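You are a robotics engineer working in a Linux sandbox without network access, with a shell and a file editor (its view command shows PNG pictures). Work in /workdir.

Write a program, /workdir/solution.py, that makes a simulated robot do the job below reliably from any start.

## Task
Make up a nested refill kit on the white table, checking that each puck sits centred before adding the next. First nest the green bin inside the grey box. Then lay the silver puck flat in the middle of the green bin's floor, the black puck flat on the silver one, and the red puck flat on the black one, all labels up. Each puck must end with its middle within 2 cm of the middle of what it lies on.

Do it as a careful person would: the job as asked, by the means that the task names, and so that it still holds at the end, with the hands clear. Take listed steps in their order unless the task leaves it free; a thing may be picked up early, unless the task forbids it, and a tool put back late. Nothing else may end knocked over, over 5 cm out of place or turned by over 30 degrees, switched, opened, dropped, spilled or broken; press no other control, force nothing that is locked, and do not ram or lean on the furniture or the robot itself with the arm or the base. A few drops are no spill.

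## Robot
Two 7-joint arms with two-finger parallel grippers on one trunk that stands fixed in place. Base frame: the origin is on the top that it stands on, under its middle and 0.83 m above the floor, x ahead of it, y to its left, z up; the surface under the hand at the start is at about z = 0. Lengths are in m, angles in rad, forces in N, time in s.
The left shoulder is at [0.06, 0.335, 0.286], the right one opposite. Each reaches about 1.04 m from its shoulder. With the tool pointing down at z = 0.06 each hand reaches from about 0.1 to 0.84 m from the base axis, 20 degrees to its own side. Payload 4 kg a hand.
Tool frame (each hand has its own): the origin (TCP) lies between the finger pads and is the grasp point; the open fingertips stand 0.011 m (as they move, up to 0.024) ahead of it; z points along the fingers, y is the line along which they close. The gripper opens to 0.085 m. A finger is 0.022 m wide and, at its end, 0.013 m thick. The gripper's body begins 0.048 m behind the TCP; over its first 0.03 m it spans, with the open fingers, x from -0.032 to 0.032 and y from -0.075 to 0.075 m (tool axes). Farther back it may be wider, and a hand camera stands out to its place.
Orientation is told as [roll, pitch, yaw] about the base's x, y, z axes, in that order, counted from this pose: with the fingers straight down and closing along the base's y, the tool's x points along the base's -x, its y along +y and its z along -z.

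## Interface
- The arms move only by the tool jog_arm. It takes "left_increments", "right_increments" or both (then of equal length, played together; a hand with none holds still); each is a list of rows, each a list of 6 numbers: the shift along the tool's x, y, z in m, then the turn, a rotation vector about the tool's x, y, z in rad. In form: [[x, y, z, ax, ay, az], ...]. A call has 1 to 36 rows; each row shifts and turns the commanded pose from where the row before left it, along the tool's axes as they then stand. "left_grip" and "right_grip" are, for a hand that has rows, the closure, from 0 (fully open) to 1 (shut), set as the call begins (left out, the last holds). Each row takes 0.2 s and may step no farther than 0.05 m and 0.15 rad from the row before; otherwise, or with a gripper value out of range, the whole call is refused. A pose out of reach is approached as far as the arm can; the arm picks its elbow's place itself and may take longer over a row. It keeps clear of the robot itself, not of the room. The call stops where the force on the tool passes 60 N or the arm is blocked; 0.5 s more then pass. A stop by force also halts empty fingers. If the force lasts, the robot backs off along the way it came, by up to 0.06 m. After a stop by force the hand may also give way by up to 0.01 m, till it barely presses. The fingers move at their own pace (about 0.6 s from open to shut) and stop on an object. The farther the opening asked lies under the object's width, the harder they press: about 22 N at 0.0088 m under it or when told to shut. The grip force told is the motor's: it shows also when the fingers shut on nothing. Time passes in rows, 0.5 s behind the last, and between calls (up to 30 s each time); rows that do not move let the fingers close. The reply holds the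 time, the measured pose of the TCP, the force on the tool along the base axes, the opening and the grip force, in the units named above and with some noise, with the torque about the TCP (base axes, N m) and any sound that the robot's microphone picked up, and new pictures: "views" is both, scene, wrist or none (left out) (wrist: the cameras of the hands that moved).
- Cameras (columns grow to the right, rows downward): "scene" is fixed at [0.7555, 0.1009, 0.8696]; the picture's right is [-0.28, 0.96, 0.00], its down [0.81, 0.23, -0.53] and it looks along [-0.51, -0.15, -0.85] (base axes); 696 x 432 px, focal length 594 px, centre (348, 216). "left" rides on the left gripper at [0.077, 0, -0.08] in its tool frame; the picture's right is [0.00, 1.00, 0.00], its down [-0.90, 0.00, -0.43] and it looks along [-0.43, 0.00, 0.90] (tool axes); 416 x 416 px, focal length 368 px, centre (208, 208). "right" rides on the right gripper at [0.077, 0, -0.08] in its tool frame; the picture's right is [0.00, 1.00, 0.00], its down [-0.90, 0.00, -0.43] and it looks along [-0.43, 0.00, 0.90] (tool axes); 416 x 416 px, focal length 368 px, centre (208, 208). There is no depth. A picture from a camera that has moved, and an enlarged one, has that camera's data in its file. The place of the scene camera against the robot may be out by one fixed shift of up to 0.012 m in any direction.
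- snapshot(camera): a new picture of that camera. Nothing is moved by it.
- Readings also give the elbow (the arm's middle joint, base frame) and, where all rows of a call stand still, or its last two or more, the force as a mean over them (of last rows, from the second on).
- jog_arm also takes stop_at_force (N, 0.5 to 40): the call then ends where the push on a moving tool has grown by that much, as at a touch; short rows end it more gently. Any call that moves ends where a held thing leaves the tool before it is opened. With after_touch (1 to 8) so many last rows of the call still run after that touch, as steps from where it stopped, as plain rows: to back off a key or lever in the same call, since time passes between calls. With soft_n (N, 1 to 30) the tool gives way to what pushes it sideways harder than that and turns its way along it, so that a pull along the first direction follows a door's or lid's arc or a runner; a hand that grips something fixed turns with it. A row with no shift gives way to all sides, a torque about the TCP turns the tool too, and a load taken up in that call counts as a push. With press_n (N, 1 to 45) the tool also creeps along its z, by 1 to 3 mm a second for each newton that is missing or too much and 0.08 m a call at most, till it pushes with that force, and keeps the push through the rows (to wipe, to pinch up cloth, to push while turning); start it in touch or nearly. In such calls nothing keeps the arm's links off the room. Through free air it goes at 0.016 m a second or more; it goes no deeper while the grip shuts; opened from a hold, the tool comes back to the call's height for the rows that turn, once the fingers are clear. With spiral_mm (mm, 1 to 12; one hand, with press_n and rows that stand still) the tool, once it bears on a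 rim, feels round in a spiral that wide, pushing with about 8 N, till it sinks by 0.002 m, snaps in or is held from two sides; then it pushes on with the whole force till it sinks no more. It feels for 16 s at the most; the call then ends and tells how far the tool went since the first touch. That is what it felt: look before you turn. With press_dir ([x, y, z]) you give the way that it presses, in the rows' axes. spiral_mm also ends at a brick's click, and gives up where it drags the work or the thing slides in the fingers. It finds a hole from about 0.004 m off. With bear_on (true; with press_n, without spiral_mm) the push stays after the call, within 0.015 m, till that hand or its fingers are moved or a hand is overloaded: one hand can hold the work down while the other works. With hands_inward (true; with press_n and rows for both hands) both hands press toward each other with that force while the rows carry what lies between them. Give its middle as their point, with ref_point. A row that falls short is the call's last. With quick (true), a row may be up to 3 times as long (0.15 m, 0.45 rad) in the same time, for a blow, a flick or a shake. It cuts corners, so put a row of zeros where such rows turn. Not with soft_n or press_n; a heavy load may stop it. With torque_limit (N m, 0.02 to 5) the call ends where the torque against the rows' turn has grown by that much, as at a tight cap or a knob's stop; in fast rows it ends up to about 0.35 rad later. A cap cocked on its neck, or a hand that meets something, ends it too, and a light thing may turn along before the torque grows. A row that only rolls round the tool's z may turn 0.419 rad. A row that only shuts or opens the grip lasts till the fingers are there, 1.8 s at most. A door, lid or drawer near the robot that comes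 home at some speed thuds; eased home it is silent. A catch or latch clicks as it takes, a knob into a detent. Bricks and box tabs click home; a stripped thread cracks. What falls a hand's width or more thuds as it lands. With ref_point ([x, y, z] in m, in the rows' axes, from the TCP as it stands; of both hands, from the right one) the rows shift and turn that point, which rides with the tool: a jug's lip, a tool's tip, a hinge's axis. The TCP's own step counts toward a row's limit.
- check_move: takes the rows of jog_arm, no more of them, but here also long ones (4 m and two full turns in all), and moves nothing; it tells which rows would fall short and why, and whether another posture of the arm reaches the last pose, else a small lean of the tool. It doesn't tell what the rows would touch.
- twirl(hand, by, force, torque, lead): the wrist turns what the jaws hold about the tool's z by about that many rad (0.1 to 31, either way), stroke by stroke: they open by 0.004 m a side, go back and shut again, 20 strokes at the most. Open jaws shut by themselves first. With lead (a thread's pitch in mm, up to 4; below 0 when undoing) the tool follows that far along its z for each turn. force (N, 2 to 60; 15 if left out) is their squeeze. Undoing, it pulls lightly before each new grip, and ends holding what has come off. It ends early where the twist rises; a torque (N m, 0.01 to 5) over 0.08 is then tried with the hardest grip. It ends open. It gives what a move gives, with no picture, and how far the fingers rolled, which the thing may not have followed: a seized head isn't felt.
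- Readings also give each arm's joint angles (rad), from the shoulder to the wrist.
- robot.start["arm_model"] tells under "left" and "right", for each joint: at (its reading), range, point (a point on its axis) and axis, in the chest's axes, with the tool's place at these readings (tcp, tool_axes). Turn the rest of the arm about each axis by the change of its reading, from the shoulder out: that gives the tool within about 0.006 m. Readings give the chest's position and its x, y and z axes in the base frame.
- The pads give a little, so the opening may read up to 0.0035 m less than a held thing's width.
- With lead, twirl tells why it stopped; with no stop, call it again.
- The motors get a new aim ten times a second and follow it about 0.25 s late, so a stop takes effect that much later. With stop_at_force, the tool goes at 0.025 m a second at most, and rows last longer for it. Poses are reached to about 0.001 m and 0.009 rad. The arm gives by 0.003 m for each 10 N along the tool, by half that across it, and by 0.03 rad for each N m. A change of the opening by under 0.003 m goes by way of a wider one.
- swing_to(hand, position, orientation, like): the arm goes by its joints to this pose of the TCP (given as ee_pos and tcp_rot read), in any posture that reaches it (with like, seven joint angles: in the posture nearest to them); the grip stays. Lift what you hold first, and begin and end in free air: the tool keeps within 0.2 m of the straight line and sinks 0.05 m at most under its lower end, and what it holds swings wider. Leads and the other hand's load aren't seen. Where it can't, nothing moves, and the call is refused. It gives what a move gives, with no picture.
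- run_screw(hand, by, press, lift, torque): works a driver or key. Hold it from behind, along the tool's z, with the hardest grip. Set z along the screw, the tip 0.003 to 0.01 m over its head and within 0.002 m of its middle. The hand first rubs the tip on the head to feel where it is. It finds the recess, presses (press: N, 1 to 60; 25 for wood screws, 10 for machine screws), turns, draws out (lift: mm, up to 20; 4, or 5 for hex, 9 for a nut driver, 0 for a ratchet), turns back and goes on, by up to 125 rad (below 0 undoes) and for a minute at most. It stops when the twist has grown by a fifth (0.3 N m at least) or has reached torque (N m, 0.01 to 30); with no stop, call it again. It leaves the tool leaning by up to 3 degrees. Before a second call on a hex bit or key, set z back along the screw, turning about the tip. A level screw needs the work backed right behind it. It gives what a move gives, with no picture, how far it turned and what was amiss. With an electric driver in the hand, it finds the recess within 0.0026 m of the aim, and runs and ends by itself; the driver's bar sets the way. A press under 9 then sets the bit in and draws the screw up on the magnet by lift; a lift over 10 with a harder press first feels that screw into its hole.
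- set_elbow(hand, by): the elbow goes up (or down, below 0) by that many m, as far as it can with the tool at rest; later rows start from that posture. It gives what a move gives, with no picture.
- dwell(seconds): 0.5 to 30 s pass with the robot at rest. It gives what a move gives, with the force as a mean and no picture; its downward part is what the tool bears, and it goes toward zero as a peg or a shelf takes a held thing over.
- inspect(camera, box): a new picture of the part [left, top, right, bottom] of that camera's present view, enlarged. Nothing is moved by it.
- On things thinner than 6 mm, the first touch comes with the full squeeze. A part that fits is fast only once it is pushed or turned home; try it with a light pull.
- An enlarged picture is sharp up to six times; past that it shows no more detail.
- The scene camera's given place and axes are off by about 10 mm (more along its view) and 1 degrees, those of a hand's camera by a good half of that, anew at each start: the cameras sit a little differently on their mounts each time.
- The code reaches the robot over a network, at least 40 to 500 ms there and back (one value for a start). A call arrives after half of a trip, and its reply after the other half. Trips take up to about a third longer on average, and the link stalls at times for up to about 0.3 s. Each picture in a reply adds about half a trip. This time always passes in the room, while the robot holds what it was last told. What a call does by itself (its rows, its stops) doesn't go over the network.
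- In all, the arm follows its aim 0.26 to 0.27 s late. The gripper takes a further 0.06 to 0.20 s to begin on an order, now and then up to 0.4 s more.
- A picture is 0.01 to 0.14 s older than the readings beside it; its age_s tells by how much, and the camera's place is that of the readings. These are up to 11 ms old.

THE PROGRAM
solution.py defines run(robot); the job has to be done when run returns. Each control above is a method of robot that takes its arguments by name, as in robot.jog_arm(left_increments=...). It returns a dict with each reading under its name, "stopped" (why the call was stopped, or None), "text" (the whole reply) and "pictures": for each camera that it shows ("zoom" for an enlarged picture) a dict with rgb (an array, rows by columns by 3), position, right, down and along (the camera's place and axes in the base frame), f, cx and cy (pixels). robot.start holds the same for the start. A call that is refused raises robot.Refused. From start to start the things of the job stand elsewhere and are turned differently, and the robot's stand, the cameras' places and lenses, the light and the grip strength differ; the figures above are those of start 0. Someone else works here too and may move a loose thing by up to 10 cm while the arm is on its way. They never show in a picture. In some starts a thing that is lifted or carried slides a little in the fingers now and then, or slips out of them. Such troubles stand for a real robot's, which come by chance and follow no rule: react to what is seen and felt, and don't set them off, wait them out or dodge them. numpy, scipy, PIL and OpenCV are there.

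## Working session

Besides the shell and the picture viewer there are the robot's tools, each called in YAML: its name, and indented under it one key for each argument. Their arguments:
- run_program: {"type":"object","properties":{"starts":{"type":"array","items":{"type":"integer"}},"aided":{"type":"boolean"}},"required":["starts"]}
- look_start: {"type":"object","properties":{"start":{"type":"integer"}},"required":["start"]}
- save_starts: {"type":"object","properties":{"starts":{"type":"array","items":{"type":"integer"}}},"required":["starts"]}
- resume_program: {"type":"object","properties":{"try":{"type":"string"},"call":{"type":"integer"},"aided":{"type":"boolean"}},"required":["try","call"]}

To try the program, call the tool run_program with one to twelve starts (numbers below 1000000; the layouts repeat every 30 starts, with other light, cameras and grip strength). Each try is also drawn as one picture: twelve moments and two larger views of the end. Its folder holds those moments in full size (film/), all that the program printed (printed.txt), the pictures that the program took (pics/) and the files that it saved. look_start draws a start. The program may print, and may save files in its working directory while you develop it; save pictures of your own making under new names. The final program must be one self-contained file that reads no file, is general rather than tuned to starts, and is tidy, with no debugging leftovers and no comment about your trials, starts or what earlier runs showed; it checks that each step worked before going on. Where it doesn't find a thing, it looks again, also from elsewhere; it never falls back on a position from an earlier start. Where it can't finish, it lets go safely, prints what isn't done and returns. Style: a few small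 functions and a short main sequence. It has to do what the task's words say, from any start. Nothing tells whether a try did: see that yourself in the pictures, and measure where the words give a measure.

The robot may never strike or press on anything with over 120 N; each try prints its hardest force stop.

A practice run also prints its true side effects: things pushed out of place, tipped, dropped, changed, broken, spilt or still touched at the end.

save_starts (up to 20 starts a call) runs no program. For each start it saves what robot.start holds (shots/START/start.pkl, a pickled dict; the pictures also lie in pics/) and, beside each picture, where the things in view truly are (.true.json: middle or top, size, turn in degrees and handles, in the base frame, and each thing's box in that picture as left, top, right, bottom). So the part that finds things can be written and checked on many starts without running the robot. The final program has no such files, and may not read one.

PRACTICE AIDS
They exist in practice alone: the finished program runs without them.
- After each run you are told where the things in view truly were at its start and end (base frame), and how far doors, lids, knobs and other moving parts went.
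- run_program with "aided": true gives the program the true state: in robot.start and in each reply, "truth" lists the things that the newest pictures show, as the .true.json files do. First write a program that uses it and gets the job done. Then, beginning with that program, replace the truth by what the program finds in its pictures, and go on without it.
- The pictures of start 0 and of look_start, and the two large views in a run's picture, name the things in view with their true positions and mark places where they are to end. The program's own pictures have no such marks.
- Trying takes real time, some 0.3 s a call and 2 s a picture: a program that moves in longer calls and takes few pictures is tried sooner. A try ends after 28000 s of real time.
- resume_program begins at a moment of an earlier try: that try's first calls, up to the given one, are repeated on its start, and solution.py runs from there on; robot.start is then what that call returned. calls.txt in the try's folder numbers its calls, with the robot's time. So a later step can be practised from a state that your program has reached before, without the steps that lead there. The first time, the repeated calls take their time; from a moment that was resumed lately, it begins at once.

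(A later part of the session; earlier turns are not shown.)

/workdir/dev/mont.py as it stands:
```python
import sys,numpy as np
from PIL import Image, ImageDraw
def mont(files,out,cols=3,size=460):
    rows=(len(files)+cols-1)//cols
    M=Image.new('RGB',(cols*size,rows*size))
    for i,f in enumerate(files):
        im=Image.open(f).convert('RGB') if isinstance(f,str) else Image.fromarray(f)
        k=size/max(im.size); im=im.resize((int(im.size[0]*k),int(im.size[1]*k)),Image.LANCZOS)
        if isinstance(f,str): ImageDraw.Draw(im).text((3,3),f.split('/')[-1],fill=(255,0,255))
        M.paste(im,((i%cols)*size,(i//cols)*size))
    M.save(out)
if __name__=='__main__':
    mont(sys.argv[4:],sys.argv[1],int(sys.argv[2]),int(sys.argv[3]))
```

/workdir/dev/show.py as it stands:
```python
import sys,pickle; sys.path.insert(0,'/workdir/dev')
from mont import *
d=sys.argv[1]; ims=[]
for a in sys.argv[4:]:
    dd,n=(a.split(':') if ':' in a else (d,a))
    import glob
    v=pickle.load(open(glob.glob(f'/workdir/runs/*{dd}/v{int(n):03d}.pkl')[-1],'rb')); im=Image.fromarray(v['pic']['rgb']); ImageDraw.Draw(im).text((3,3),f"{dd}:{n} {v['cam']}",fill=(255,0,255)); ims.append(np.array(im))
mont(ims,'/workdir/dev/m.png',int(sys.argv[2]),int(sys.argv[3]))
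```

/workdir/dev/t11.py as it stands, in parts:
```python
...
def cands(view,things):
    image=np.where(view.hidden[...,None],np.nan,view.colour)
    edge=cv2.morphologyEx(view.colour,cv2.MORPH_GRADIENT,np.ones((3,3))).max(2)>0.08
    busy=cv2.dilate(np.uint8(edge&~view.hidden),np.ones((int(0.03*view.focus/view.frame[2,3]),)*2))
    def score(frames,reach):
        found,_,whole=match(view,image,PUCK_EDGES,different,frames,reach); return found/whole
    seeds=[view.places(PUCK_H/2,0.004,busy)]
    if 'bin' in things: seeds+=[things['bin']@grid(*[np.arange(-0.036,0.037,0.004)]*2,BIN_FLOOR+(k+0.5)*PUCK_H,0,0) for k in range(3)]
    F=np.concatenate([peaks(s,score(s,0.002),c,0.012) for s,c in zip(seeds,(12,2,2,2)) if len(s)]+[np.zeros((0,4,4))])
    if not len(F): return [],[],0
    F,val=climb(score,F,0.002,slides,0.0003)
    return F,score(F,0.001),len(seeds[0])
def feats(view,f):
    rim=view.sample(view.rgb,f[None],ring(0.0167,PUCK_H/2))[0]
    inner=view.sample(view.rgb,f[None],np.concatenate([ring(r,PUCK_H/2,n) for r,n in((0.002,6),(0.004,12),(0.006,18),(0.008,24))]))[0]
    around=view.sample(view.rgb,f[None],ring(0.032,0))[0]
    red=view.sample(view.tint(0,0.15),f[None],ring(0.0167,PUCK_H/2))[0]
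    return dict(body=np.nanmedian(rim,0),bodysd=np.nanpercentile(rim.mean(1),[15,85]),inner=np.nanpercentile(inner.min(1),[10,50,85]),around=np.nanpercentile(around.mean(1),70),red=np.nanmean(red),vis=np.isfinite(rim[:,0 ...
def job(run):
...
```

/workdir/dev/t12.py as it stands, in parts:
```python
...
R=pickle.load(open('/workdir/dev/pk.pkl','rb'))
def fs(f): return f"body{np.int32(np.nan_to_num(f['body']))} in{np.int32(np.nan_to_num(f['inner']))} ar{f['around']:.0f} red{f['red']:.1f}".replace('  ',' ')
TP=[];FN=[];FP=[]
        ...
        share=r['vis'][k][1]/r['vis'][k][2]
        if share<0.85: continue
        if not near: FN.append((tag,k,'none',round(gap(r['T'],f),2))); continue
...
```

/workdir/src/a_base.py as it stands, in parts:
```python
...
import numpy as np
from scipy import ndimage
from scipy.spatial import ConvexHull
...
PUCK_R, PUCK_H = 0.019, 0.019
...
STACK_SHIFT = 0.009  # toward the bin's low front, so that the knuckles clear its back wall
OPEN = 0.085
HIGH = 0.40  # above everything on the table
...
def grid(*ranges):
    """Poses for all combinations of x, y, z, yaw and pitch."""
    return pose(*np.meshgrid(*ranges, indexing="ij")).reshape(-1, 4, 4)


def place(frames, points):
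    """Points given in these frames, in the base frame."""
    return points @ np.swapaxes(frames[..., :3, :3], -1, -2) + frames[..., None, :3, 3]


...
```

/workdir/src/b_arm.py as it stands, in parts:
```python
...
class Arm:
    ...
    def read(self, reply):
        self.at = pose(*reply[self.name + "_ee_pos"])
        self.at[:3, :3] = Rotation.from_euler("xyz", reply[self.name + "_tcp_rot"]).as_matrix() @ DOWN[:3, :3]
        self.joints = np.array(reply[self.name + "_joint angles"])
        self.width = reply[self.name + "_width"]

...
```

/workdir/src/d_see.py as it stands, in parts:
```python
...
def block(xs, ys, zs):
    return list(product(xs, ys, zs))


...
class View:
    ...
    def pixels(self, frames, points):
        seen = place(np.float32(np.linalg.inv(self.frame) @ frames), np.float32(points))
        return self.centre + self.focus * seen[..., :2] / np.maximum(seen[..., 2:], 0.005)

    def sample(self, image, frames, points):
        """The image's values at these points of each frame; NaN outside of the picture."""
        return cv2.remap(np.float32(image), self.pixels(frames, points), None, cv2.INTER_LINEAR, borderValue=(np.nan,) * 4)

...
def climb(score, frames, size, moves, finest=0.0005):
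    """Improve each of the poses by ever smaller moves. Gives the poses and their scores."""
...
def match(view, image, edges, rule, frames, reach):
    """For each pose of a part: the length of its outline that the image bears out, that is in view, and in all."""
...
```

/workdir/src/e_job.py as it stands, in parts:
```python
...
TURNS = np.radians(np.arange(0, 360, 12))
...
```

View /workdir/dev/m.png

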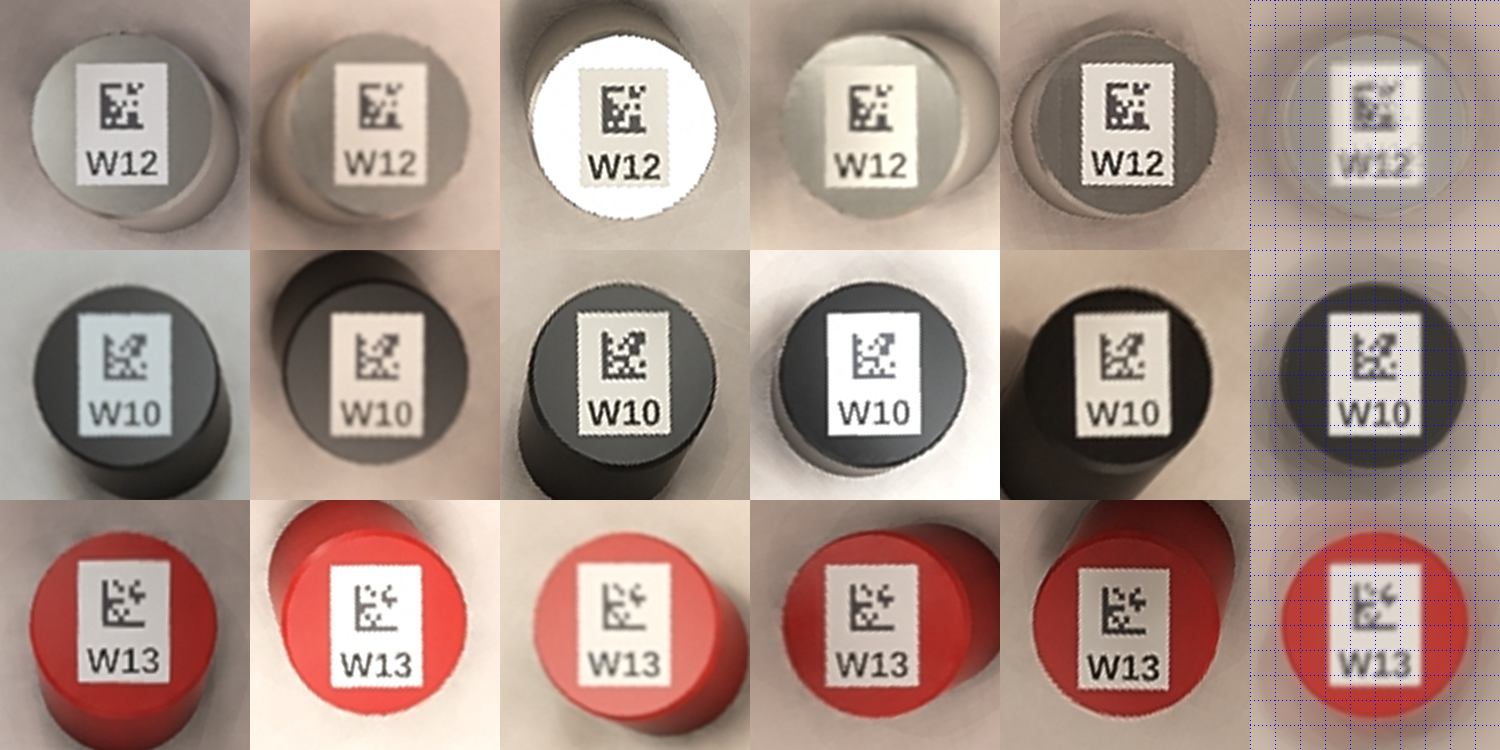

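```bash
cd /workdir; export OMP_NUM_THREADS=1 OPENBLAS_NUM_THREADS=1; cat >> src/d_find.py <<'E'


FACE = np.array([point for point in block(*[np.arange(-0.015, 0.016, 0.0025)] * 2, [PUCK_H / 2]) if np.hypot(*point[:2]) < 0.0165])


def flattened(patches, grain=0):
    """Samples of a puck's face without their mean and slope, scaled for correlation."""
    plane = np.float32(np.linalg.qr(FACE)[0])
    patches = patches - patches @ plane @ plane.T
    return patches / np.sqrt(np.sum(patches ** 2 + grain ** 2, -1, keepdims=True))


def label_patterns():
    """The labelled face (white paper with a code square over a line of text), turned all ways, on dark to bright bodies."""
    x, y, _ = np.moveaxis(place(grid(0, 0, 0, TURNS, 0), FACE), -1, 0)

    def patch(middle, wide, high):
        return np.prod([special.ndtr((half - np.abs(off)) / 0.0014) for off, half in ((x, wide), (y - middle, high))], 0)

    paper, ink = patch(0, 0.0092, 0.0123), 0.38 * patch(0.0037, 0.0046, 0.0047) + 0.3 * patch(-0.0077, 0.0072, 0.0025)
    return np.float32(flattened(np.concatenate([paper - ink + body * (1 - paper) for body in (0.2, 0.55, 0.75, 0.88, 1, 1.12, 1.3)])))


LABELS = label_patterns()
E
sed -i 's/^from scipy import ndimage/from scipy import ndimage, special/; s/^OPEN = 0.085/OPEN = 0.085\nTURNS = np.radians(np.arange(0, 360, 12))/' src/a_base.py; sed -i '/^TURNS = /d' src/e_job.py
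python - <<'E'
s=open('/workdir/dev/t11.py').read()
a=s.index('    image=np.where'); b=s.index('    seeds=[view')
s=s[:a]+'''    scale=view.focus/(view.frame[2,3]-0.02)
    image=cv2.GaussianBlur(view.rgb.min(2),(0,0),np.sqrt(max((0.0014*scale)**2-1,0.01)))
    busy=(cv2.morphologyEx(image,cv2.MORPH_GRADIENT,np.ones((int(0.016*scale),)*2))>12)&~view.hidden
    def score(frames,reach):
        return np.concatenate([np.nan_to_num((flattened(view.sample(image,part,FACE),2)@LABELS.T).max(1)) for part in np.array_split(frames,len(frames)//5000+1)])
'''+s[b:].replace('0.004,busy','0.0025,busy').replace('0.037,0.004','0.037,0.0025')
open('/workdir/dev/t11.py','w').write(s)
E
time python dev/t11.py; python dev/t12.py
```

```text
334 0.23583296387495395 0.6327071189880371
226 36
FN 26:25 z0.15 silver 0.8 [ 2. 12. 38.] body[50 83 57] in[149 191 203] ar52 red0.0 0 0.0
FN 33:26 z0.03 black 0.87 [31.  9.  0.] body[122 123 125] in[14 24 28] ar176 red0.0 0 0.0
FN 35:12 z0.21 silver 0.83 [-18.  23.   0.] body[235 211 204] in[ 81 105 125] ar252 red0.0 0 0.11
FN 35:33 z0.03 red 0.88 [32.  5.  0.] body[127 119 119] in[15 23 28] ar159 red0.3 0 0.01
FN 35:36 z0.15 red 0.84 [19.  3.  0.] body[164 123 120] in[38 45 48] ar194 red0.4 180 0.0
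FN 35:37 z0.10 red 0.86 [23. -0.  0.] body[173 118 114] in[29 41 84] ar198 red0.4 180 0.0
FN 35:38 z0.03 red 0.88 [27.  3.  0.] body[125 110 112] in[15 22 31] ar175 red0.4 180 0.0
FN 35:39 z0.22 red 0.88 [ 5. 22.  0.] body[161 118 115] in[18 23 49] ar190 red0.4 180 0.13
FN 35:40 z0.15 red 0.84 [18.  1.  0.] body[158 113 110] in[36 39 45] ar188 red0.4 180 0.0
FN 35:41 z0.10 red 0.86 [22. -0.  0.] body[160 122 119] in[29 41 72] ar192 red0.4 180 0.0
FN 35:42 z0.03 red 0.89 [27.  3.  0.] body[113 100 98] in[14 21 32] ar154 red0.4 180 0.0
FN 35:43 z0.15 red 0.84 [18.  0.  0.] body[168 118 115] in[36 41 47] ar199 red0.4 180 0.01
FN 35:44 z0.15 red 0.85 [18.  1.  0.] body[161 114 112] in[35 39 46] ar190 red0.4 180 0.0
FN 35:45 z0.10 red 0.86 [21.  0.  0.] body[159 120 117] in[28 41 50] ar192 red0.4 180 0.0
FN 35:46 z0.03 red 0.89 [27.  3.  0.] body[111 99 97] in[13 20 38] ar154 red0.4 180 0.0
FN 35:47 z0.22 red 0.88 [ 1. 23.  0.] body[180 137 136] in[24 29 89] ar207 red0.4 180 0.11
FN 35:48 z0.15 red 0.87 [11. 15.  0.] body[183 134 133] in[41 48 74] ar210 red0.4 180 0.0
FN 35:49 z0.10 red 0.87 [14. 17.  0.] body[164 132 131] in[30 45 79] ar200 red0.4 180 0.0
FN 35:50 z0.03 red 0.9 [25. 14.  0.] body[124 106 104] in[15 23 43] ar164 red0.4 180 0.0
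FN 35:54 z0.15 red none 0.0
FN 37:19 z0.03 silver 0.85 [ 2. 28.  0.] body[151 150 149] in[ 63 96 113] ar187 red0.0 0 0.0
FN 38:29 z0.03 red 0.87 [21. 31.  0.] body[75 64 63] in[ 5 12 22] ar127 red0.3 0 0.01
FN 41:36 z0.10 red none 0.23
FN 41:37 z0.03 black 0.85 [-22.  41.   0.] body[91 84 80] in[ 9 22 66] ar178 red0.0 0 0.01
FN 41:44 z0.03 red 0.89 [ 22. -41.   0.] body[86 76 74] in[ 8 17 44] ar138 red0.3 0 0.01
FN 42:29 z0.03 red 0.89 [ 36. -13.   0.] body[102 97 97] in[15 25 54] ar157 red0.3 0 0.01
FN 47:18 z0.02 silver 0.81 [ 19. -23.   0.] body[143 131 106] in[36 53 83] ar193 red0.0 0 0.0
FN 47:32 z0.03 red 0.86 [ 31. -10.   0.] body[115 86 85] in[19 28 63] ar165 red0.4 0 0.01
FN 48:20 z0.03 silver 0.78 [22. -3.  0.] body[130 138 138] in[144 158 174] ar152 red0.0 0 0.0
FN 48:27 z0.03 black 0.87 [ 35. -10.   0.] body[94 93 93] in[16 24 31] ar164 red0.0 0 0.01
FN 54:6 z0.21 black 0.88 [6. 7. 0.] body[69 63 60] in[174 199 214] ar206 red0.0 0 0.42
FN 54:19 z0.15 silver 0.82 [ 2. 27. 38.] body[63 85 67] in[144 209 218] ar40 red0.0 0 0.01
FN 54:19 z0.15 black 0.9 [ 1. 39.  0.] body[137 130 125] in[16 20 52] ar202 red0.0 0 0.2
FN 54:22 z0.03 black 0.89 [ 34. -19.   0.] body[95 92 90] in[16 26 50] ar165 red0.0 0 0.01
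FN 54:26 z0.15 red 0.86 [-2. 49.  0.] body[124 98 93] in[21 24 37] ar230 red0.5 0 0.33
FN 54:29 z0.03 red 0.86 [ 30. -11.   0.] body[142 91 89] in[18 28 66] ar181 red0.4 0 0.01
TP 35:35 z0.43 red 0.8 [-15.  12.   0.] body[203 164 161] in[ 35 74 127] ar223 red0.4 180 0.22
TP 48:19 z0.09 silver 0.81 [0. 1. 0.] body[167 174 176] in[ 97 200 207] ar181 red0.0 0 0.0
TP 37:16 z0.15 silver 0.81 [1. 1. 0.] body[214 224 229] in[159 232 236] ar227 red0.0 0 0.05
TP 54:15 z0.03 silver 0.82 [1. 2. 0.] body[133 135 133] in[127 195 218] ar187 red0.0 0 0.0
TP 48:2 z0.43 silver 0.83 [2. 1. 0.] body[143 144 149] in[34 35 43] ar194 red0.0 0 0.38
TP 0:18 z0.02 silver 0.83 [-1. -1.  0.] body[155 153 154] in[ 73 154 186] ar157 red0.0 0 0.0
TP 38:1 z0.43 silver 0.84 [-1.  4.  0.] body[148 148 147] in[139 184 204] ar164 red0.0 0 0.13
TP 48:13 z0.15 silver 0.85 [-0.  0.  0.] body[188 196 198] in[120 214 221] ar193 red0.0 0 0.0
TP 48:18 z0.15 silver 0.85 [-0.  0.  0.] body[187 193 195] in[113 213 218] ar188 red0.0 0 0.0
TP 35:13 z0.15 silver 0.85 [ 2. -0.  0.] body[198 202 200] in[169 220 235] ar221 red0.0 0 0.0
TP 35:14 z0.10 silver 0.85 [ 1. -1.  0.] body[216 221 220] in[167 224 235] ar218 red0.0 0 0.0
TP 35:15 z0.03 silver 0.85 [ 1. -0.  0.] body[232 258 270] in[133 230 232] ar211 red0.0 0 0.0
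TP 37:14 z0.10 silver 0.85 [-0.  1.  0.] body[154 158 156] in[132 212 235] ar205 red0.0 0 0.0
TP 1:1 z0.43 silver 0.86 [-2. -2.  0.] body[215 222 225] in[159 211 244] ar215 red0.0 0 0.19
TP 37:1 z0.43 silver 0.86 [-6. -1.  0.] body[241 247 264] in[199 235 243] ar228 red0.0 0 0.14
TP 47:17 z0.09 silver 0.86 [-0. -1.  0.] body[175 175 171] in[118 219 228] ar201 red0.0 0 0.0
TP 26:19 z0.15 silver 0.86 [0. 1. 0.] body[172 175 175] in[163 216 229] ar214 red0.0 0 0.0
TP 1:29 z0.03 red 0.86 [2. 1. 0.] body[134 89 89] in[ 90 146 159] ar163 red0.9 0 0.0
TP 26:2 z0.43 silver 0.87 [ 4. -0.  0.] body[238 254 269] in[193 225 238] ar252 red0.0 0 0.28
TP 47:16 z0.15 silver 0.87 [-0. -2.  0.] body[198 205 208] in[121 212 227] ar194 red0.0 0 0.0
TP 1:15 z0.03 silver 0.87 [ 1. -0.  0.] body[75 78 76] in[ 51 150 185] ar143 red0.0 0 0.0
TP 47:15 z0.15 silver 0.88 [-1. -1.  0.] body[164 161 156] in[126 212 229] ar198 red0.0 0 0.05
FP 0.9 1:33 z0.15 [0.151 0.135 0.01 ] body[103 103 104] in[24 36 52] ar133 red0.0
FP 0.9 54:33 z0.15 [0.315 0.377 0.01 ] body[144 179 147] in[23 31 45] ar238 red0.0
FP 0.89 54:19 z0.15 [0.315 0.378 0.01 ] body[135 167 138] in[21 27 42] ar227 red0.0
FP 0.89 1:26 z0.15 [0.151 0.13  0.01 ] body[84 85 84] in[22 30 49] ar100 red0.0
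FP 0.89 32:27 z0.15 [0.124 0.    0.01 ] body[131 131 128] in[27 39 58] ar168 red0.0
FP 0.89 35:20 z0.15 [0.147 0.093 0.01 ] body[153 145 145] in[ 88 99 132] ar243 red0.0
FP 0.89 35:54 z0.15 [ 0.122 -0.123  0.01 ] body[139 141 143] in[14 28 59] ar202 red0.0
FP 0.89 1:6 z0.21 [0.401 0.362 0.01 ] body[ 91 90 118] in[24 30 49] ar122 red0.0
FP 0.89 35:21 z0.10 [ 0.126 -0.094  0.01 ] body[141 134 130] in[ 64 81 117] ar203 red0.0
FP 0.89 35:26 z0.15 [0.098 0.071 0.01 ] body[185 184 180] in[37 49 69] ar218 red0.0
FP 0.88 35:19 z0.15 [0.1   0.066 0.01 ] body[180 178 176] in[36 49 69] ar188 red0.0
FP 0.88 54:13 z0.15 [0.465 0.367 0.01 ] body[154 142 131] in[31 40 69] ar209 red0.0
FP 0.88 41:48 z0.15 [0.382 0.374 0.01 ] body[107 98 88] in[21 35 47] ar145 red0.0
FP 0.88 41:48 z0.15 [0.382 0.374 0.01 ] body[107 98 88] in[21 35 47] ar145 red0.0
FP 0.88 35:14 z0.10 [ 0.335 -0.064  0.01 ] body[121 113 109] in[36 54 88] ar227 red0.0
FP 0.88 35:14 z0.10 [ 0.335 -0.064  0.01 ] body[121 113 109] in[36 54 88] ar227 red0.0
FP 0.88 54:15 z0.03 [0.43  0.503 0.01 ] body[125 123 120] in[40 71 96] ar142 red0.0
FP 0.88 33:3 z0.43 [0.476 0.428 0.01 ] body[109 150 117] in[ 0 31 49] ar148 red0.0
FP 0.88 48:38 z0.15 [ 0.233 -0.035  0.01 ] body[138 139 140] in[13 23 51] ar185 red0.0
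FP 0.88 54:14 z0.10 [0.465 0.376 0.01 ] body[168 158 153] in[45 56 90] ar229 red0.0
FP 0.88 42:33 z0.15 [ 0.138 -0.086  0.01 ] body[146 153 158] in[18 29 51] ar193 red0.0
FP 0.88 42:33 z0.15 [ 0.138 -0.086  0.01 ] body[146 153 158] in[18 29 51] ar193 red0.0
silver 0 11 [ 0.6  0.  -0. ] [0.9 0.4 0.2] [2.6 0.7 0.7]
silver 0.05 17 [ 0.8 -0.4  0. ] [0.5 0.6 0.1] [1.5 1.6 0.4]
silver 0.12 31 [ 0.6 -0.5  0.9] [1.3 0.7 2.3] [3.2 1.7 7. ]
silver 0.4 24 [ 1.4 -1.2 -0. ] [3.9 2.8 0. ] [12.3  6.4  0. ]
black 0 9 [ 1.  -0.1 -0.1] [0.6 0.2 0.2] [2.  0.3 0.3]
black 0.05 13 [ 1.2 -0.1 -0.3] [0.8 0.7 0.6] [2.9 1.3 1.6]
black 0.12 26 [ 1.1 -0.2 -0.3] [0.9 0.8 0.5] [2.9 1.9 1.6]
black 0.4 13 [ 2.7 -1.1 -0. ] [3.3 2.8 0. ] [10.4  5.1  0. ]
red 0 7 [ 1.6  0.  -0.1] [0.5 0.3 0.3] [2.5 0.5 0.4]
red 0.05 14 [ 1.  -0.4 -0.2] [0.7 0.4 0.4] [2.5 1.1 1.6]
red 0.12 26 [ 0.8 -0.5 -0.2] [0.8 0.6 0.5] [2.8 2.1 1.8]
red 0.4 22 [ 2.7 -0.5 -0. ] [4.1 4.  0. ] [14.3 12.9  0.1]
real	1m35.946s
user	2m53.179s
sys	0m5.905s
```

```bash
cd /workdir; export OMP_NUM_THREADS=1 OPENBLAS_NUM_THREADS=1; python - <<'E'
s=open('/workdir/src/d_find.py').read()
a=s.index('def flattened'); b=s.index('def label_patterns')
s=s[:a]+'''def flattened(patches):
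    """Samples of a puck's face, relative to their mean and without their slope."""
    plane = np.float32(np.linalg.qr(FACE)[0])
    return (patches - patches @ plane @ plane.T) / (patches.mean(-1, keepdims=True) + 10)


'''+s[b:]
s=s.replace("    return np.float32(flattened(np.concatenate([paper - ink + body * (1 - paper) for body in (0.2, 0.55, 0.75, 0.88, 1, 1.12, 1.3)])))",
"""    looks = [(1, body) for body in (0.1, 0.3, 0.5, 0.7, 0.85, 1, 1.2)] + [(0.55, body) for body in (0.9, 1, 1.1)]
    return np.float32(flattened(200 * np.concatenate([paper - strength * ink + body * (1 - paper) for strength, body in looks])))""")
s+='''

def likeness(patches):
    patches = flattened(patches)
    return np.nan_to_num(2 * patches @ LABELS.T / (np.sum(patches ** 2, 1)[:, None] + np.sum(LABELS ** 2, 1))).max(1)
'''
open('/workdir/src/d_find.py','w').write(s)
s=open('/workdir/dev/t11.py').read()
s=s.replace("np.nan_to_num((flattened(view.sample(image,part,FACE),2)@LABELS.T).max(1))","likeness(view.sample(image,part,FACE))")
s=s.replace("    return dict(body=","    m=match(view,view.colour,PUCK_EDGES,different,f[None],0.001)[:,0]\n    return dict(edge=m[0]/m[2],body=")
open('/workdir/dev/t11.py','w').write(s)
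s=open('/workdir/dev/t12.py').read()
s=s.replace('return f"body','return f"edge{f[\'edge\']:.2f} body').replace("if share<0.85: continue","if share<0.85 or r['tilt'][k]>90: continue")
open('/workdir/dev/t12.py','w').write(s)
E
time python dev/t11.py; python dev/t12.py
```

```text
334 0.21210292427839633 0.6484105587005615
223 22
FN 0:22 z0.15 silver 0.9 [ 5.  8. 19.] edge0.65 body[61 81 65] in[120 182 198] ar56 red0.0 0 0.0
FN 1:29 z0.03 red 0.72 [24. 25.  0.] edge0.05 body[125 105 103] in[ 13 36 102] ar182 red0.3 0 0.0
FN 26:25 z0.15 silver 0.78 [ 2. 12. 38.] edge0.56 body[50 83 57] in[149 191 203] ar52 red0.0 0 0.0
FN 33:26 z0.03 black 0.77 [-39.  15.   0.] edge0.21 body[100 99 98] in[ 59 72 121] ar139 red0.0 0 0.0
FN 35:12 z0.21 silver 0.77 [-21.  15.   0.] edge0.27 body[240 215 210] in[ 92 129 169] ar246 red0.0 0 0.11
FN 35:33 z0.03 red 0.79 [-12.  -2.   0.] edge0.18 body[157 155 155] in[ 65 119 158] ar164 red0.1 0 0.01
FN 37:19 z0.03 silver 0.83 [ 2. 29.  0.] edge0.07 body[149 151 151] in[ 60 96 115] ar193 red0.0 0 0.0
FN 38:29 z0.03 red 0.71 [ 8. 34.  0.] edge0.24 body[84 54 52] in[ 8 17 71] ar119 red0.4 0 0.01
FN 41:36 z0.10 red none 0.23
FN 41:37 z0.03 black 0.76 [ 30. -25.   0.] edge0.36 body[105 100 98] in[57 71 82] ar112 red0.0 0 0.01
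FN 41:44 z0.03 red 0.76 [  8. -46.   0.] edge-0.01 body[97 92 89] in[14 25 89] ar165 red0.3 0 0.01
FN 42:29 z0.03 red 0.82 [ 38. -14.   0.] edge0.05 body[107 104 104] in[16 26 89] ar160 red0.3 0 0.01
FN 47:32 z0.03 red 0.77 [33.  3.  0.] edge0.23 body[110 80 78] in[17 23 66] ar152 red0.4 0 0.01
FN 48:2 z0.43 silver none 0.38
FN 48:20 z0.03 silver 0.74 [-12.  26.   0.] edge0.09 body[102 103 102] in[38 62 77] ar113 red0.0 0 0.0
FN 48:27 z0.03 black 0.76 [ 37. -11.   0.] edge0.07 body[100 98 97] in[15 25 78] ar163 red0.0 0 0.01
FN 54:6 z0.21 black 0.79 [6. 7. 0.] edge0.97 body[65 60 56] in[170 200 214] ar207 red0.0 0 0.42
FN 54:15 z0.03 silver 0.75 [ -4. -13.   0.] edge0.01 body[209 213 218] in[130 163 211] ar215 red0.0 0 0.0
FN 54:19 z0.15 silver 0.81 [ 3. 22. 38.] edge0.50 body[47 79 52] in[160 209 218] ar38 red0.0 0 0.01
FN 54:22 z0.03 black 0.79 [ 34. -21.   0.] edge-0.00 body[107 105 105] in[16 27 93] ar165 red0.0 0 0.01
FN 54:26 z0.15 red 0.78 [-10.  57.   0.] edge0.11 body[177 168 164] in[ 20 34 121] ar232 red0.4 0 0.33
FN 54:29 z0.03 red 0.75 [-8.  9.  0.] edge0.09 body[173 173 173] in[ 55 89 178] ar178 red0.1 0 0.01
TP 37:16 z0.15 silver 0.79 [-0.  0.  0.] edge0.74 body[209 217 222] in[162 232 236] ar226 red0.0 0 0.05
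TP 54:19 z0.15 black 0.79 [2. 4. 0.] edge0.99 body[55 52 50] in[169 201 225] ar215 red0.0 0 0.2
TP 35:13 z0.15 silver 0.81 [ 2. -0.  0.] edge0.78 body[198 202 200] in[169 220 235] ar221 red0.0 0 0.0
TP 47:17 z0.09 silver 0.81 [-0. -1.  0.] edge0.72 body[175 175 171] in[118 219 228] ar201 red0.0 0 0.0
TP 37:14 z0.10 silver 0.81 [-0.  1.  0.] edge0.69 body[153 158 156] in[143 212 235] ar204 red0.0 0 0.0
TP 48:34 z0.03 red 0.82 [ 2. -1.  0.] edge0.97 body[116 67 69] in[ 63 138 145] ar120 red1.0 0 0.01
TP 26:19 z0.15 silver 0.82 [0. 1. 0.] edge0.77 body[171 176 175] in[162 218 229] ar214 red0.0 0 0.0
TP 35:14 z0.10 silver 0.82 [ 1. -1.  0.] edge0.89 body[216 221 220] in[167 224 235] ar218 red0.0 0 0.0
TP 1:1 z0.43 silver 0.83 [-2. -2.  0.] edge0.77 body[215 222 225] in[159 211 244] ar215 red0.0 0 0.19
TP 48:19 z0.09 silver 0.83 [0. 1. 0.] edge0.67 body[167 174 176] in[ 97 200 207] ar181 red0.0 0 0.0
TP 32:23 z0.03 silver 0.83 [ 0. -1.  0.] edge0.65 body[130 130 126] in[ 90 191 198] ar158 red0.0 0 0.0
TP 26:21 z0.03 silver 0.83 [0. 1. 0.] edge0.70 body[120 123 123] in[108 177 197] ar204 red0.0 0 0.0
TP 0:18 z0.02 silver 0.83 [-1. -1.  0.] edge0.44 body[155 153 154] in[ 73 154 186] ar157 red0.0 0 0.0
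TP 0:17 z0.10 silver 0.84 [ 1. -1.  0.] edge0.62 body[129 133 129] in[105 191 198] ar170 red0.0 0 0.0
TP 26:28 z0.03 black 0.84 [2. 1. 0.] edge0.75 body[101 105 110] in[118 181 190] ar153 red0.0 0 0.0
TP 47:18 z0.02 silver 0.84 [ 0. -1.  0.] edge0.76 body[162 159 155] in[ 59 180 197] ar159 red0.0 0 0.0
TP 48:18 z0.15 silver 0.84 [-0.  0.  0.] edge0.65 body[187 193 195] in[113 213 218] ar188 red0.0 0 0.0
TP 0:32 z0.03 red 0.84 [ 3. -1.  0.] edge0.97 body[99 39 38] in[ 53 125 138] ar121 red1.0 0 0.0
TP 54:13 z0.15 silver 0.84 [0. 2. 0.] edge0.64 body[201 209 211] in[135 210 221] ar197 red0.0 0 0.01
TP 37:13 z0.15 silver 0.84 [-0.  1.  0.] edge0.68 body[155 158 157] in[159 227 236] ar211 red0.0 0 0.0
TP 42:22 z0.03 black 0.85 [ 2. -0.  0.] edge0.93 body[34 34 34] in[ 72 162 190] ar138 red0.0 0 0.0
TP 37:17 z0.15 silver 0.86 [-1.  1.  0.] edge0.71 body[175 180 180] in[161 231 236] ar220 red0.0 0 0.0
FP 0.88 35:21 z0.10 [ 0.126 -0.094  0.01 ] edge-0.22 body[141 134 130] in[ 64 81 117] ar203 red0.0
FP 0.88 35:21 z0.10 [ 0.126 -0.094  0.01 ] edge-0.22 body[141 134 130] in[ 64 81 117] ar203 red0.0
FP 0.88 35:21 z0.10 [ 0.126 -0.094  0.01 ] edge-0.22 body[141 134 130] in[ 64 81 117] ar203 red0.0
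FP 0.88 35:20 z0.15 [0.147 0.094 0.01 ] edge-0.06 body[161 153 153] in[ 89 99 132] ar243 red0.0
FP 0.88 35:13 z0.15 [0.254 0.011 0.054] edge0.20 body[39 78 36] in[14 24 29] ar38 red0.0
FP 0.87 35:8 z0.07 [0.217 0.381 0.05 ] edge0.57 body[ 6 51 12] in[0 0 1] ar32 red0.0
FP 0.87 38:33 z0.15 [-0.025  0.031  0.01 ] edge0.11 body[28 28 29] in[ 6 12 22] ar77 red0.0
FP 0.87 1:33 z0.15 [-0.018  0.033  0.01 ] edge0.01 body[33 34 35] in[ 6 10 30] ar87 red0.0
FP 0.87 38:33 z0.15 [-0.023  0.237  0.01 ] edge0.04 body[107 108 109] in[45 47 48] ar184 red0.0
FP 0.86 1:33 z0.15 [-0.032 -0.021  0.01 ] edge0.25 body[24 27 34] in[ 7 9 14] ar40 red0.0
FP 0.86 35:20 z0.15 [ 0.13  -0.091  0.01 ] edge-0.30 body[173 158 154] in[ 93 109 140] ar223 red0.0
FP 0.86 26:2 z0.43 [ 0.33  -0.046  0.01 ] edge0.21 body[215 203 186] in[ 64 111 144] ar250 red0.0
FP 0.86 26:2 z0.43 [ 0.33  -0.046  0.01 ] edge0.21 body[215 203 186] in[ 64 111 144] ar250 red0.0
FP 0.86 38:27 z0.15 [ 0.242 -0.566  0.01 ] edge0.08 body[130 114 107] in[26 39 93] ar198 red0.0
FP 0.86 26:6 z0.21 [0.274 0.328 0.012] edge-0.04 body[ 32 122 51] in[19 25 34] ar82 red0.0
FP 0.86 1:33 z0.15 [-0.021  0.036  0.01 ] edge0.34 body[31 32 33] in[ 7 12 29] ar83 red0.0
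FP 0.86 54:15 z0.03 [0.43  0.503 0.01 ] edge0.10 body[127 125 122] in[ 43 69 102] ar146 red0.0
FP 0.86 54:15 z0.03 [0.43  0.503 0.01 ] edge0.10 body[127 125 122] in[ 43 69 102] ar146 red0.0
FP 0.86 26:6 z0.21 [0.272 0.327 0.01 ] edge-0.04 body[ 31 122 50] in[20 24 33] ar87 red0.0
FP 0.86 47:36 z0.15 [-0.064  0.033  0.01 ] edge0.53 body[22 21 22] in[ 8 12 14] ar28 red0.0
FP 0.86 41:42 z0.15 [0.158 0.414 0.01 ] edge0.06 body[118 112 109] in[33 49 79] ar177 red0.0
FP 0.86 41:48 z0.15 [0.382 0.376 0.01 ] edge0.40 body[108 96 91] in[21 37 56] ar144 red0.0
silver 0 11 [ 0.3 -0.1  0. ] [0.7 0.6 0.1] [1.  1.  0.1]
silver 0.05 17 [ 0.8 -0.4  0. ] [0.6 0.6 0.1] [1.9 1.5 0.4]
silver 0.12 30 [ 0.2 -0.5  1.9] [1.5 0.7 3.1] [3.2 1.7 7. ]
silver 0.4 23 [ 1.6 -1.3 -0. ] [4.  2.8 0. ] [12.3  6.4  0. ]
black 0 9 [ 1.2 -0.1 -0.1] [0.6 0.2 0.2] [2.  0.3 0.4]
black 0.05 13 [ 1.2 -0.1 -0.3] [0.8 0.7 0.5] [2.9 1.3 1.6]
black 0.12 26 [ 1.1 -0.1 -0.3] [0.9 0.7 0.5] [2.9 1.9 1.5]
black 0.4 13 [ 2.7 -1.1 -0. ] [3.3 2.8 0. ] [10.4  5.1  0. ]
red 0 6 [ 1.7  0.2 -0.1] [0.6 0.2 0.3] [2.5 0.5 0.4]
red 0.05 14 [ 1.  -0.3 -0.2] [0.7 0.5 0.5] [2.7 1.6 1.7]
red 0.12 26 [ 0.8 -0.5 -0.2] [0.8 0.6 0.4] [2.9 2.2 1.5]
red 0.4 21 [ 2.2 -1.2 -0. ] [3.4 2.7 0. ] [10.1  5.   0. ]
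real	1m18.679s
user	2m25.679s
sys	0m5.558s
```

```bash
cd /workdir; export OMP_NUM_THREADS=1 OPENBLAS_NUM_THREADS=1; python - <<'E'
s=open('/workdir/dev/t11.py').read()
s=s.replace("likeness(view.sample(image,part,FACE))","likeness(cv2.remap(image,view.pixels(part,FACE),None,cv2.INTER_LINEAR,borderMode=cv2.BORDER_REPLICATE))")
s=s.replace("(12,2,2,2)","(24,4,4,4)")
s=s.replace("""    F,val=climb(score,F,0.002,slides,0.0003)
    return F,score(F,0.001),len(seeds[0])""","""    def both(frames,reach):
        found,_,whole=match(view,view.colour,PUCK_EDGES,different,frames,reach); return score(frames,0)+0.4*found/whole
    F,val=climb(both,F,0.0012,slides,0.0002)
    return F,both(F,0.001),len(seeds[0])""")
open('/workdir/dev/t11.py','w').write(s)
s=open('/workdir/dev/t12.py').read()
s=s.replace("[:22]","[:14]")
open('/workdir/dev/t12.py','w').write(s)
E
time python dev/t11.py; python dev/t12.py
```

```text
334 0.33552366816355084 0.8109326362609863
235 10
FN 26:25 z0.15 silver 1.02 [ 3. 12. 38.] edge0.59 body[55 87 63] in[156 195 204] ar52 red0.0 0 0.0
FN 35:12 z0.21 silver 0.88 [-21.  15.   0.] edge0.27 body[240 215 209] in[ 92 129 167] ar246 red0.0 0 0.11
FN 35:33 z0.03 red 0.87 [-12.  -1.   0.] edge0.21 body[156 155 154] in[ 65 115 159] ar164 red0.1 0 0.01
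FN 41:36 z0.10 red 0.62 [-9. 60.  0.] edge-0.14 body[125 124 125] in[ 89 100 106] ar142 red0.0 0 0.23
FN 41:37 z0.03 black 0.94 [ 30. -23.   0.] edge0.52 body[105 100 99] in[53 70 80] ar104 red0.0 0 0.01
FN 41:44 z0.03 red 0.89 [  6. -40.   0.] edge0.35 body[98 70 67] in[17 23 75] ar168 red0.5 0 0.01
FN 42:29 z0.03 red 0.91 [31.  1.  0.] edge0.36 body[88 67 66] in[18 21 47] ar131 red0.5 0 0.01
FN 54:6 z0.21 black 1.18 [6. 7. 0.] edge0.99 body[74 70 69] in[171 200 215] ar207 red0.0 0 0.42
FN 54:15 z0.03 silver 0.88 [-3. 34.  0.] edge0.12 body[139 139 138] in[ 49 79 107] ar138 red0.0 0 0.0
FN 54:26 z0.15 red 0.96 [-6. 31.  0.] edge0.58 body[124 67 63] in[28 30 42] ar221 red0.9 0 0.33
TP 0:18 z0.02 silver 1.0 [ 2. -0.  0.] edge0.83 body[187 199 200] in[ 81 165 190] ar155 red0.0 0 0.0
TP 48:27 z0.03 black 1.0 [ 1. -1.  0.] edge0.96 body[30 30 31] in[ 63 108 117] ar126 red0.0 0 0.01
TP 48:2 z0.43 silver 1.01 [-16.   6.   0.] edge0.77 body[142 139 137] in[169 217 229] ar206 red0.0 0 0.38
TP 37:19 z0.03 silver 1.03 [-2. -1.  0.] edge0.67 body[153 159 159] in[ 92 165 174] ar200 red0.0 0 0.0
TP 48:20 z0.03 silver 1.03 [1. 1. 0.] edge0.82 body[112 117 116] in[ 56 136 165] ar166 red0.0 0 0.0
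TP 38:29 z0.03 red 1.04 [1. 2. 0.] edge0.98 body[138 66 66] in[116 164 177] ar151 red1.0 0 0.01
TP 32:23 z0.03 silver 1.06 [ 1. -2.  0.] edge0.74 body[130 130 126] in[ 88 194 199] ar156 red0.0 0 0.0
TP 1:29 z0.03 red 1.06 [1. 1. 0.] edge1.00 body[134 91 92] in[ 79 148 166] ar165 red0.8 0 0.0
TP 33:26 z0.03 black 1.09 [ 3. -0.  0.] edge0.96 body[72 76 79] in[ 80 168 173] ar164 red0.0 0 0.0
TP 48:18 z0.15 silver 1.09 [-0.  1.  0.] edge0.64 body[189 196 197] in[119 208 218] ar187 red0.0 0 0.0
TP 47:18 z0.02 silver 1.1 [-0. -1.  0.] edge0.66 body[162 158 153] in[ 59 180 197] ar160 red0.0 0 0.0
TP 37:16 z0.15 silver 1.1 [-1.  1.  0.] edge0.78 body[211 220 225] in[163 230 236] ar226 red0.0 0 0.05
TP 37:14 z0.10 silver 1.1 [-0.  1.  0.] edge0.72 body[154 158 156] in[127 213 235] ar205 red0.0 0 0.0
TP 47:17 z0.09 silver 1.1 [-0. -1.  0.] edge0.71 body[175 175 170] in[110 220 228] ar201 red0.0 0 0.0
FP 1.12 47:36 z0.15 [-0.072  0.069  0.01 ] edge0.74 body[29 27 30] in[11 16 21] ar32 red0.0
FP 1.11 48:38 z0.15 [0.325 0.125 0.054] edge0.82 body[30 65 41] in[69 74 77] ar39 red0.0
FP 1.09 38:33 z0.15 [-0.076  0.015  0.01 ] edge0.72 body[13 12 13] in[ 4 8 11] ar18 red0.0
FP 1.09 33:25 z0.10 [-0.067 -0.028  0.01 ] edge0.77 body[36 39 46] in[10 16 26] ar49 red0.0
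FP 1.08 48:38 z0.15 [0.329 0.121 0.054] edge0.77 body[39 57 40] in[68 75 78] ar40 red0.1
FP 1.07 35:8 z0.07 [0.218 0.381 0.05 ] edge0.53 body[ 5 48 11] in[0 0 1] ar28 red0.0
FP 1.07 47:36 z0.15 [-0.064  0.034  0.01 ] edge0.53 body[22 21 22] in[ 8 12 14] ar29 red0.0
FP 1.07 35:54 z0.15 [0.23  0.021 0.054] edge0.77 body[31 53 34] in[63 70 74] ar44 red0.0
FP 1.06 48:0 z0.43 [0.642 0.267 0.01 ] edge0.63 body[169 169 167] in[ 99 108 124] ar198 red0.0
FP 1.06 41:48 z0.15 [0.386 0.373 0.01 ] edge0.53 body[101 91 69] in[21 29 60] ar142 red0.0
FP 1.05 26:32 z0.15 [0.17  0.132 0.016] edge0.73 body[28 62 35] in[12 14 18] ar65 red0.0
FP 1.05 35:35 z0.43 [ 0.319 -0.039  0.01 ] edge0.61 body[28 45 36] in[12 17 24] ar110 red0.0
FP 1.05 41:48 z0.15 [0.388 0.371 0.01 ] edge0.53 body[101 86 58] in[21 31 69] ar143 red0.0
FP 1.04 33:0 z0.43 [ 0.512 -0.06   0.01 ] edge0.57 body[173 161 122] in[ 75 85 114] ar184 red0.0
silver 0 13 [ 0.8 -0.1  0. ] [1.  0.3 0.1] [2.1 0.6 0.2]
silver 0.05 17 [ 1.  -0.4  0. ] [0.6 0.6 0.2] [2.2 1.5 0.6]
silver 0.12 32 [ 0.3 -0.5  2.2] [1.6 0.7 3.2] [3.1 1.7 7. ]
silver 0.4 24 [ 2.2 -1.1 -0. ] [5.  2.8 0. ] [16.8  5.8  0.1]
black 0 12 [ 1.3  0.  -0.2] [0.7 0.4 0.3] [3.1 0.8 0.9]
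black 0.05 13 [ 1.1 -0.1 -0.3] [0.8 0.7 0.5] [2.9 1.4 1.6]
black 0.12 26 [ 1.1 -0.1 -0.3] [0.9 0.7 0.5] [3.1 1.7 1.4]
black 0.4 13 [ 2.7 -1.  -0. ] [3.3 2.8 0. ] [10.1  4.9  0. ]
red 0 10 [ 1.6 -0.1 -0.2] [0.8 0.3 0.4] [2.7 0.6 1.2]
red 0.05 14 [ 1.1 -0.3 -0.3] [0.8 0.4 0.5] [2.9 1.  1.9]
red 0.12 26 [ 0.9 -0.5 -0.2] [0.8 0.7 0.4] [2.8 2.1 1.5]
red 0.4 21 [ 2.1 -1.2 -0. ] [3.4 2.7 0. ] [9.9 5.  0. ]
real	2m44.349s
user	4m59.974s
sys	0m6.127s
```

```bash
cd /workdir; python dev/show.py start35 4 330 35:33 41:37 41:44 42:29 54:15 48:27 26:25 48:38
```

```text
(no output)
```

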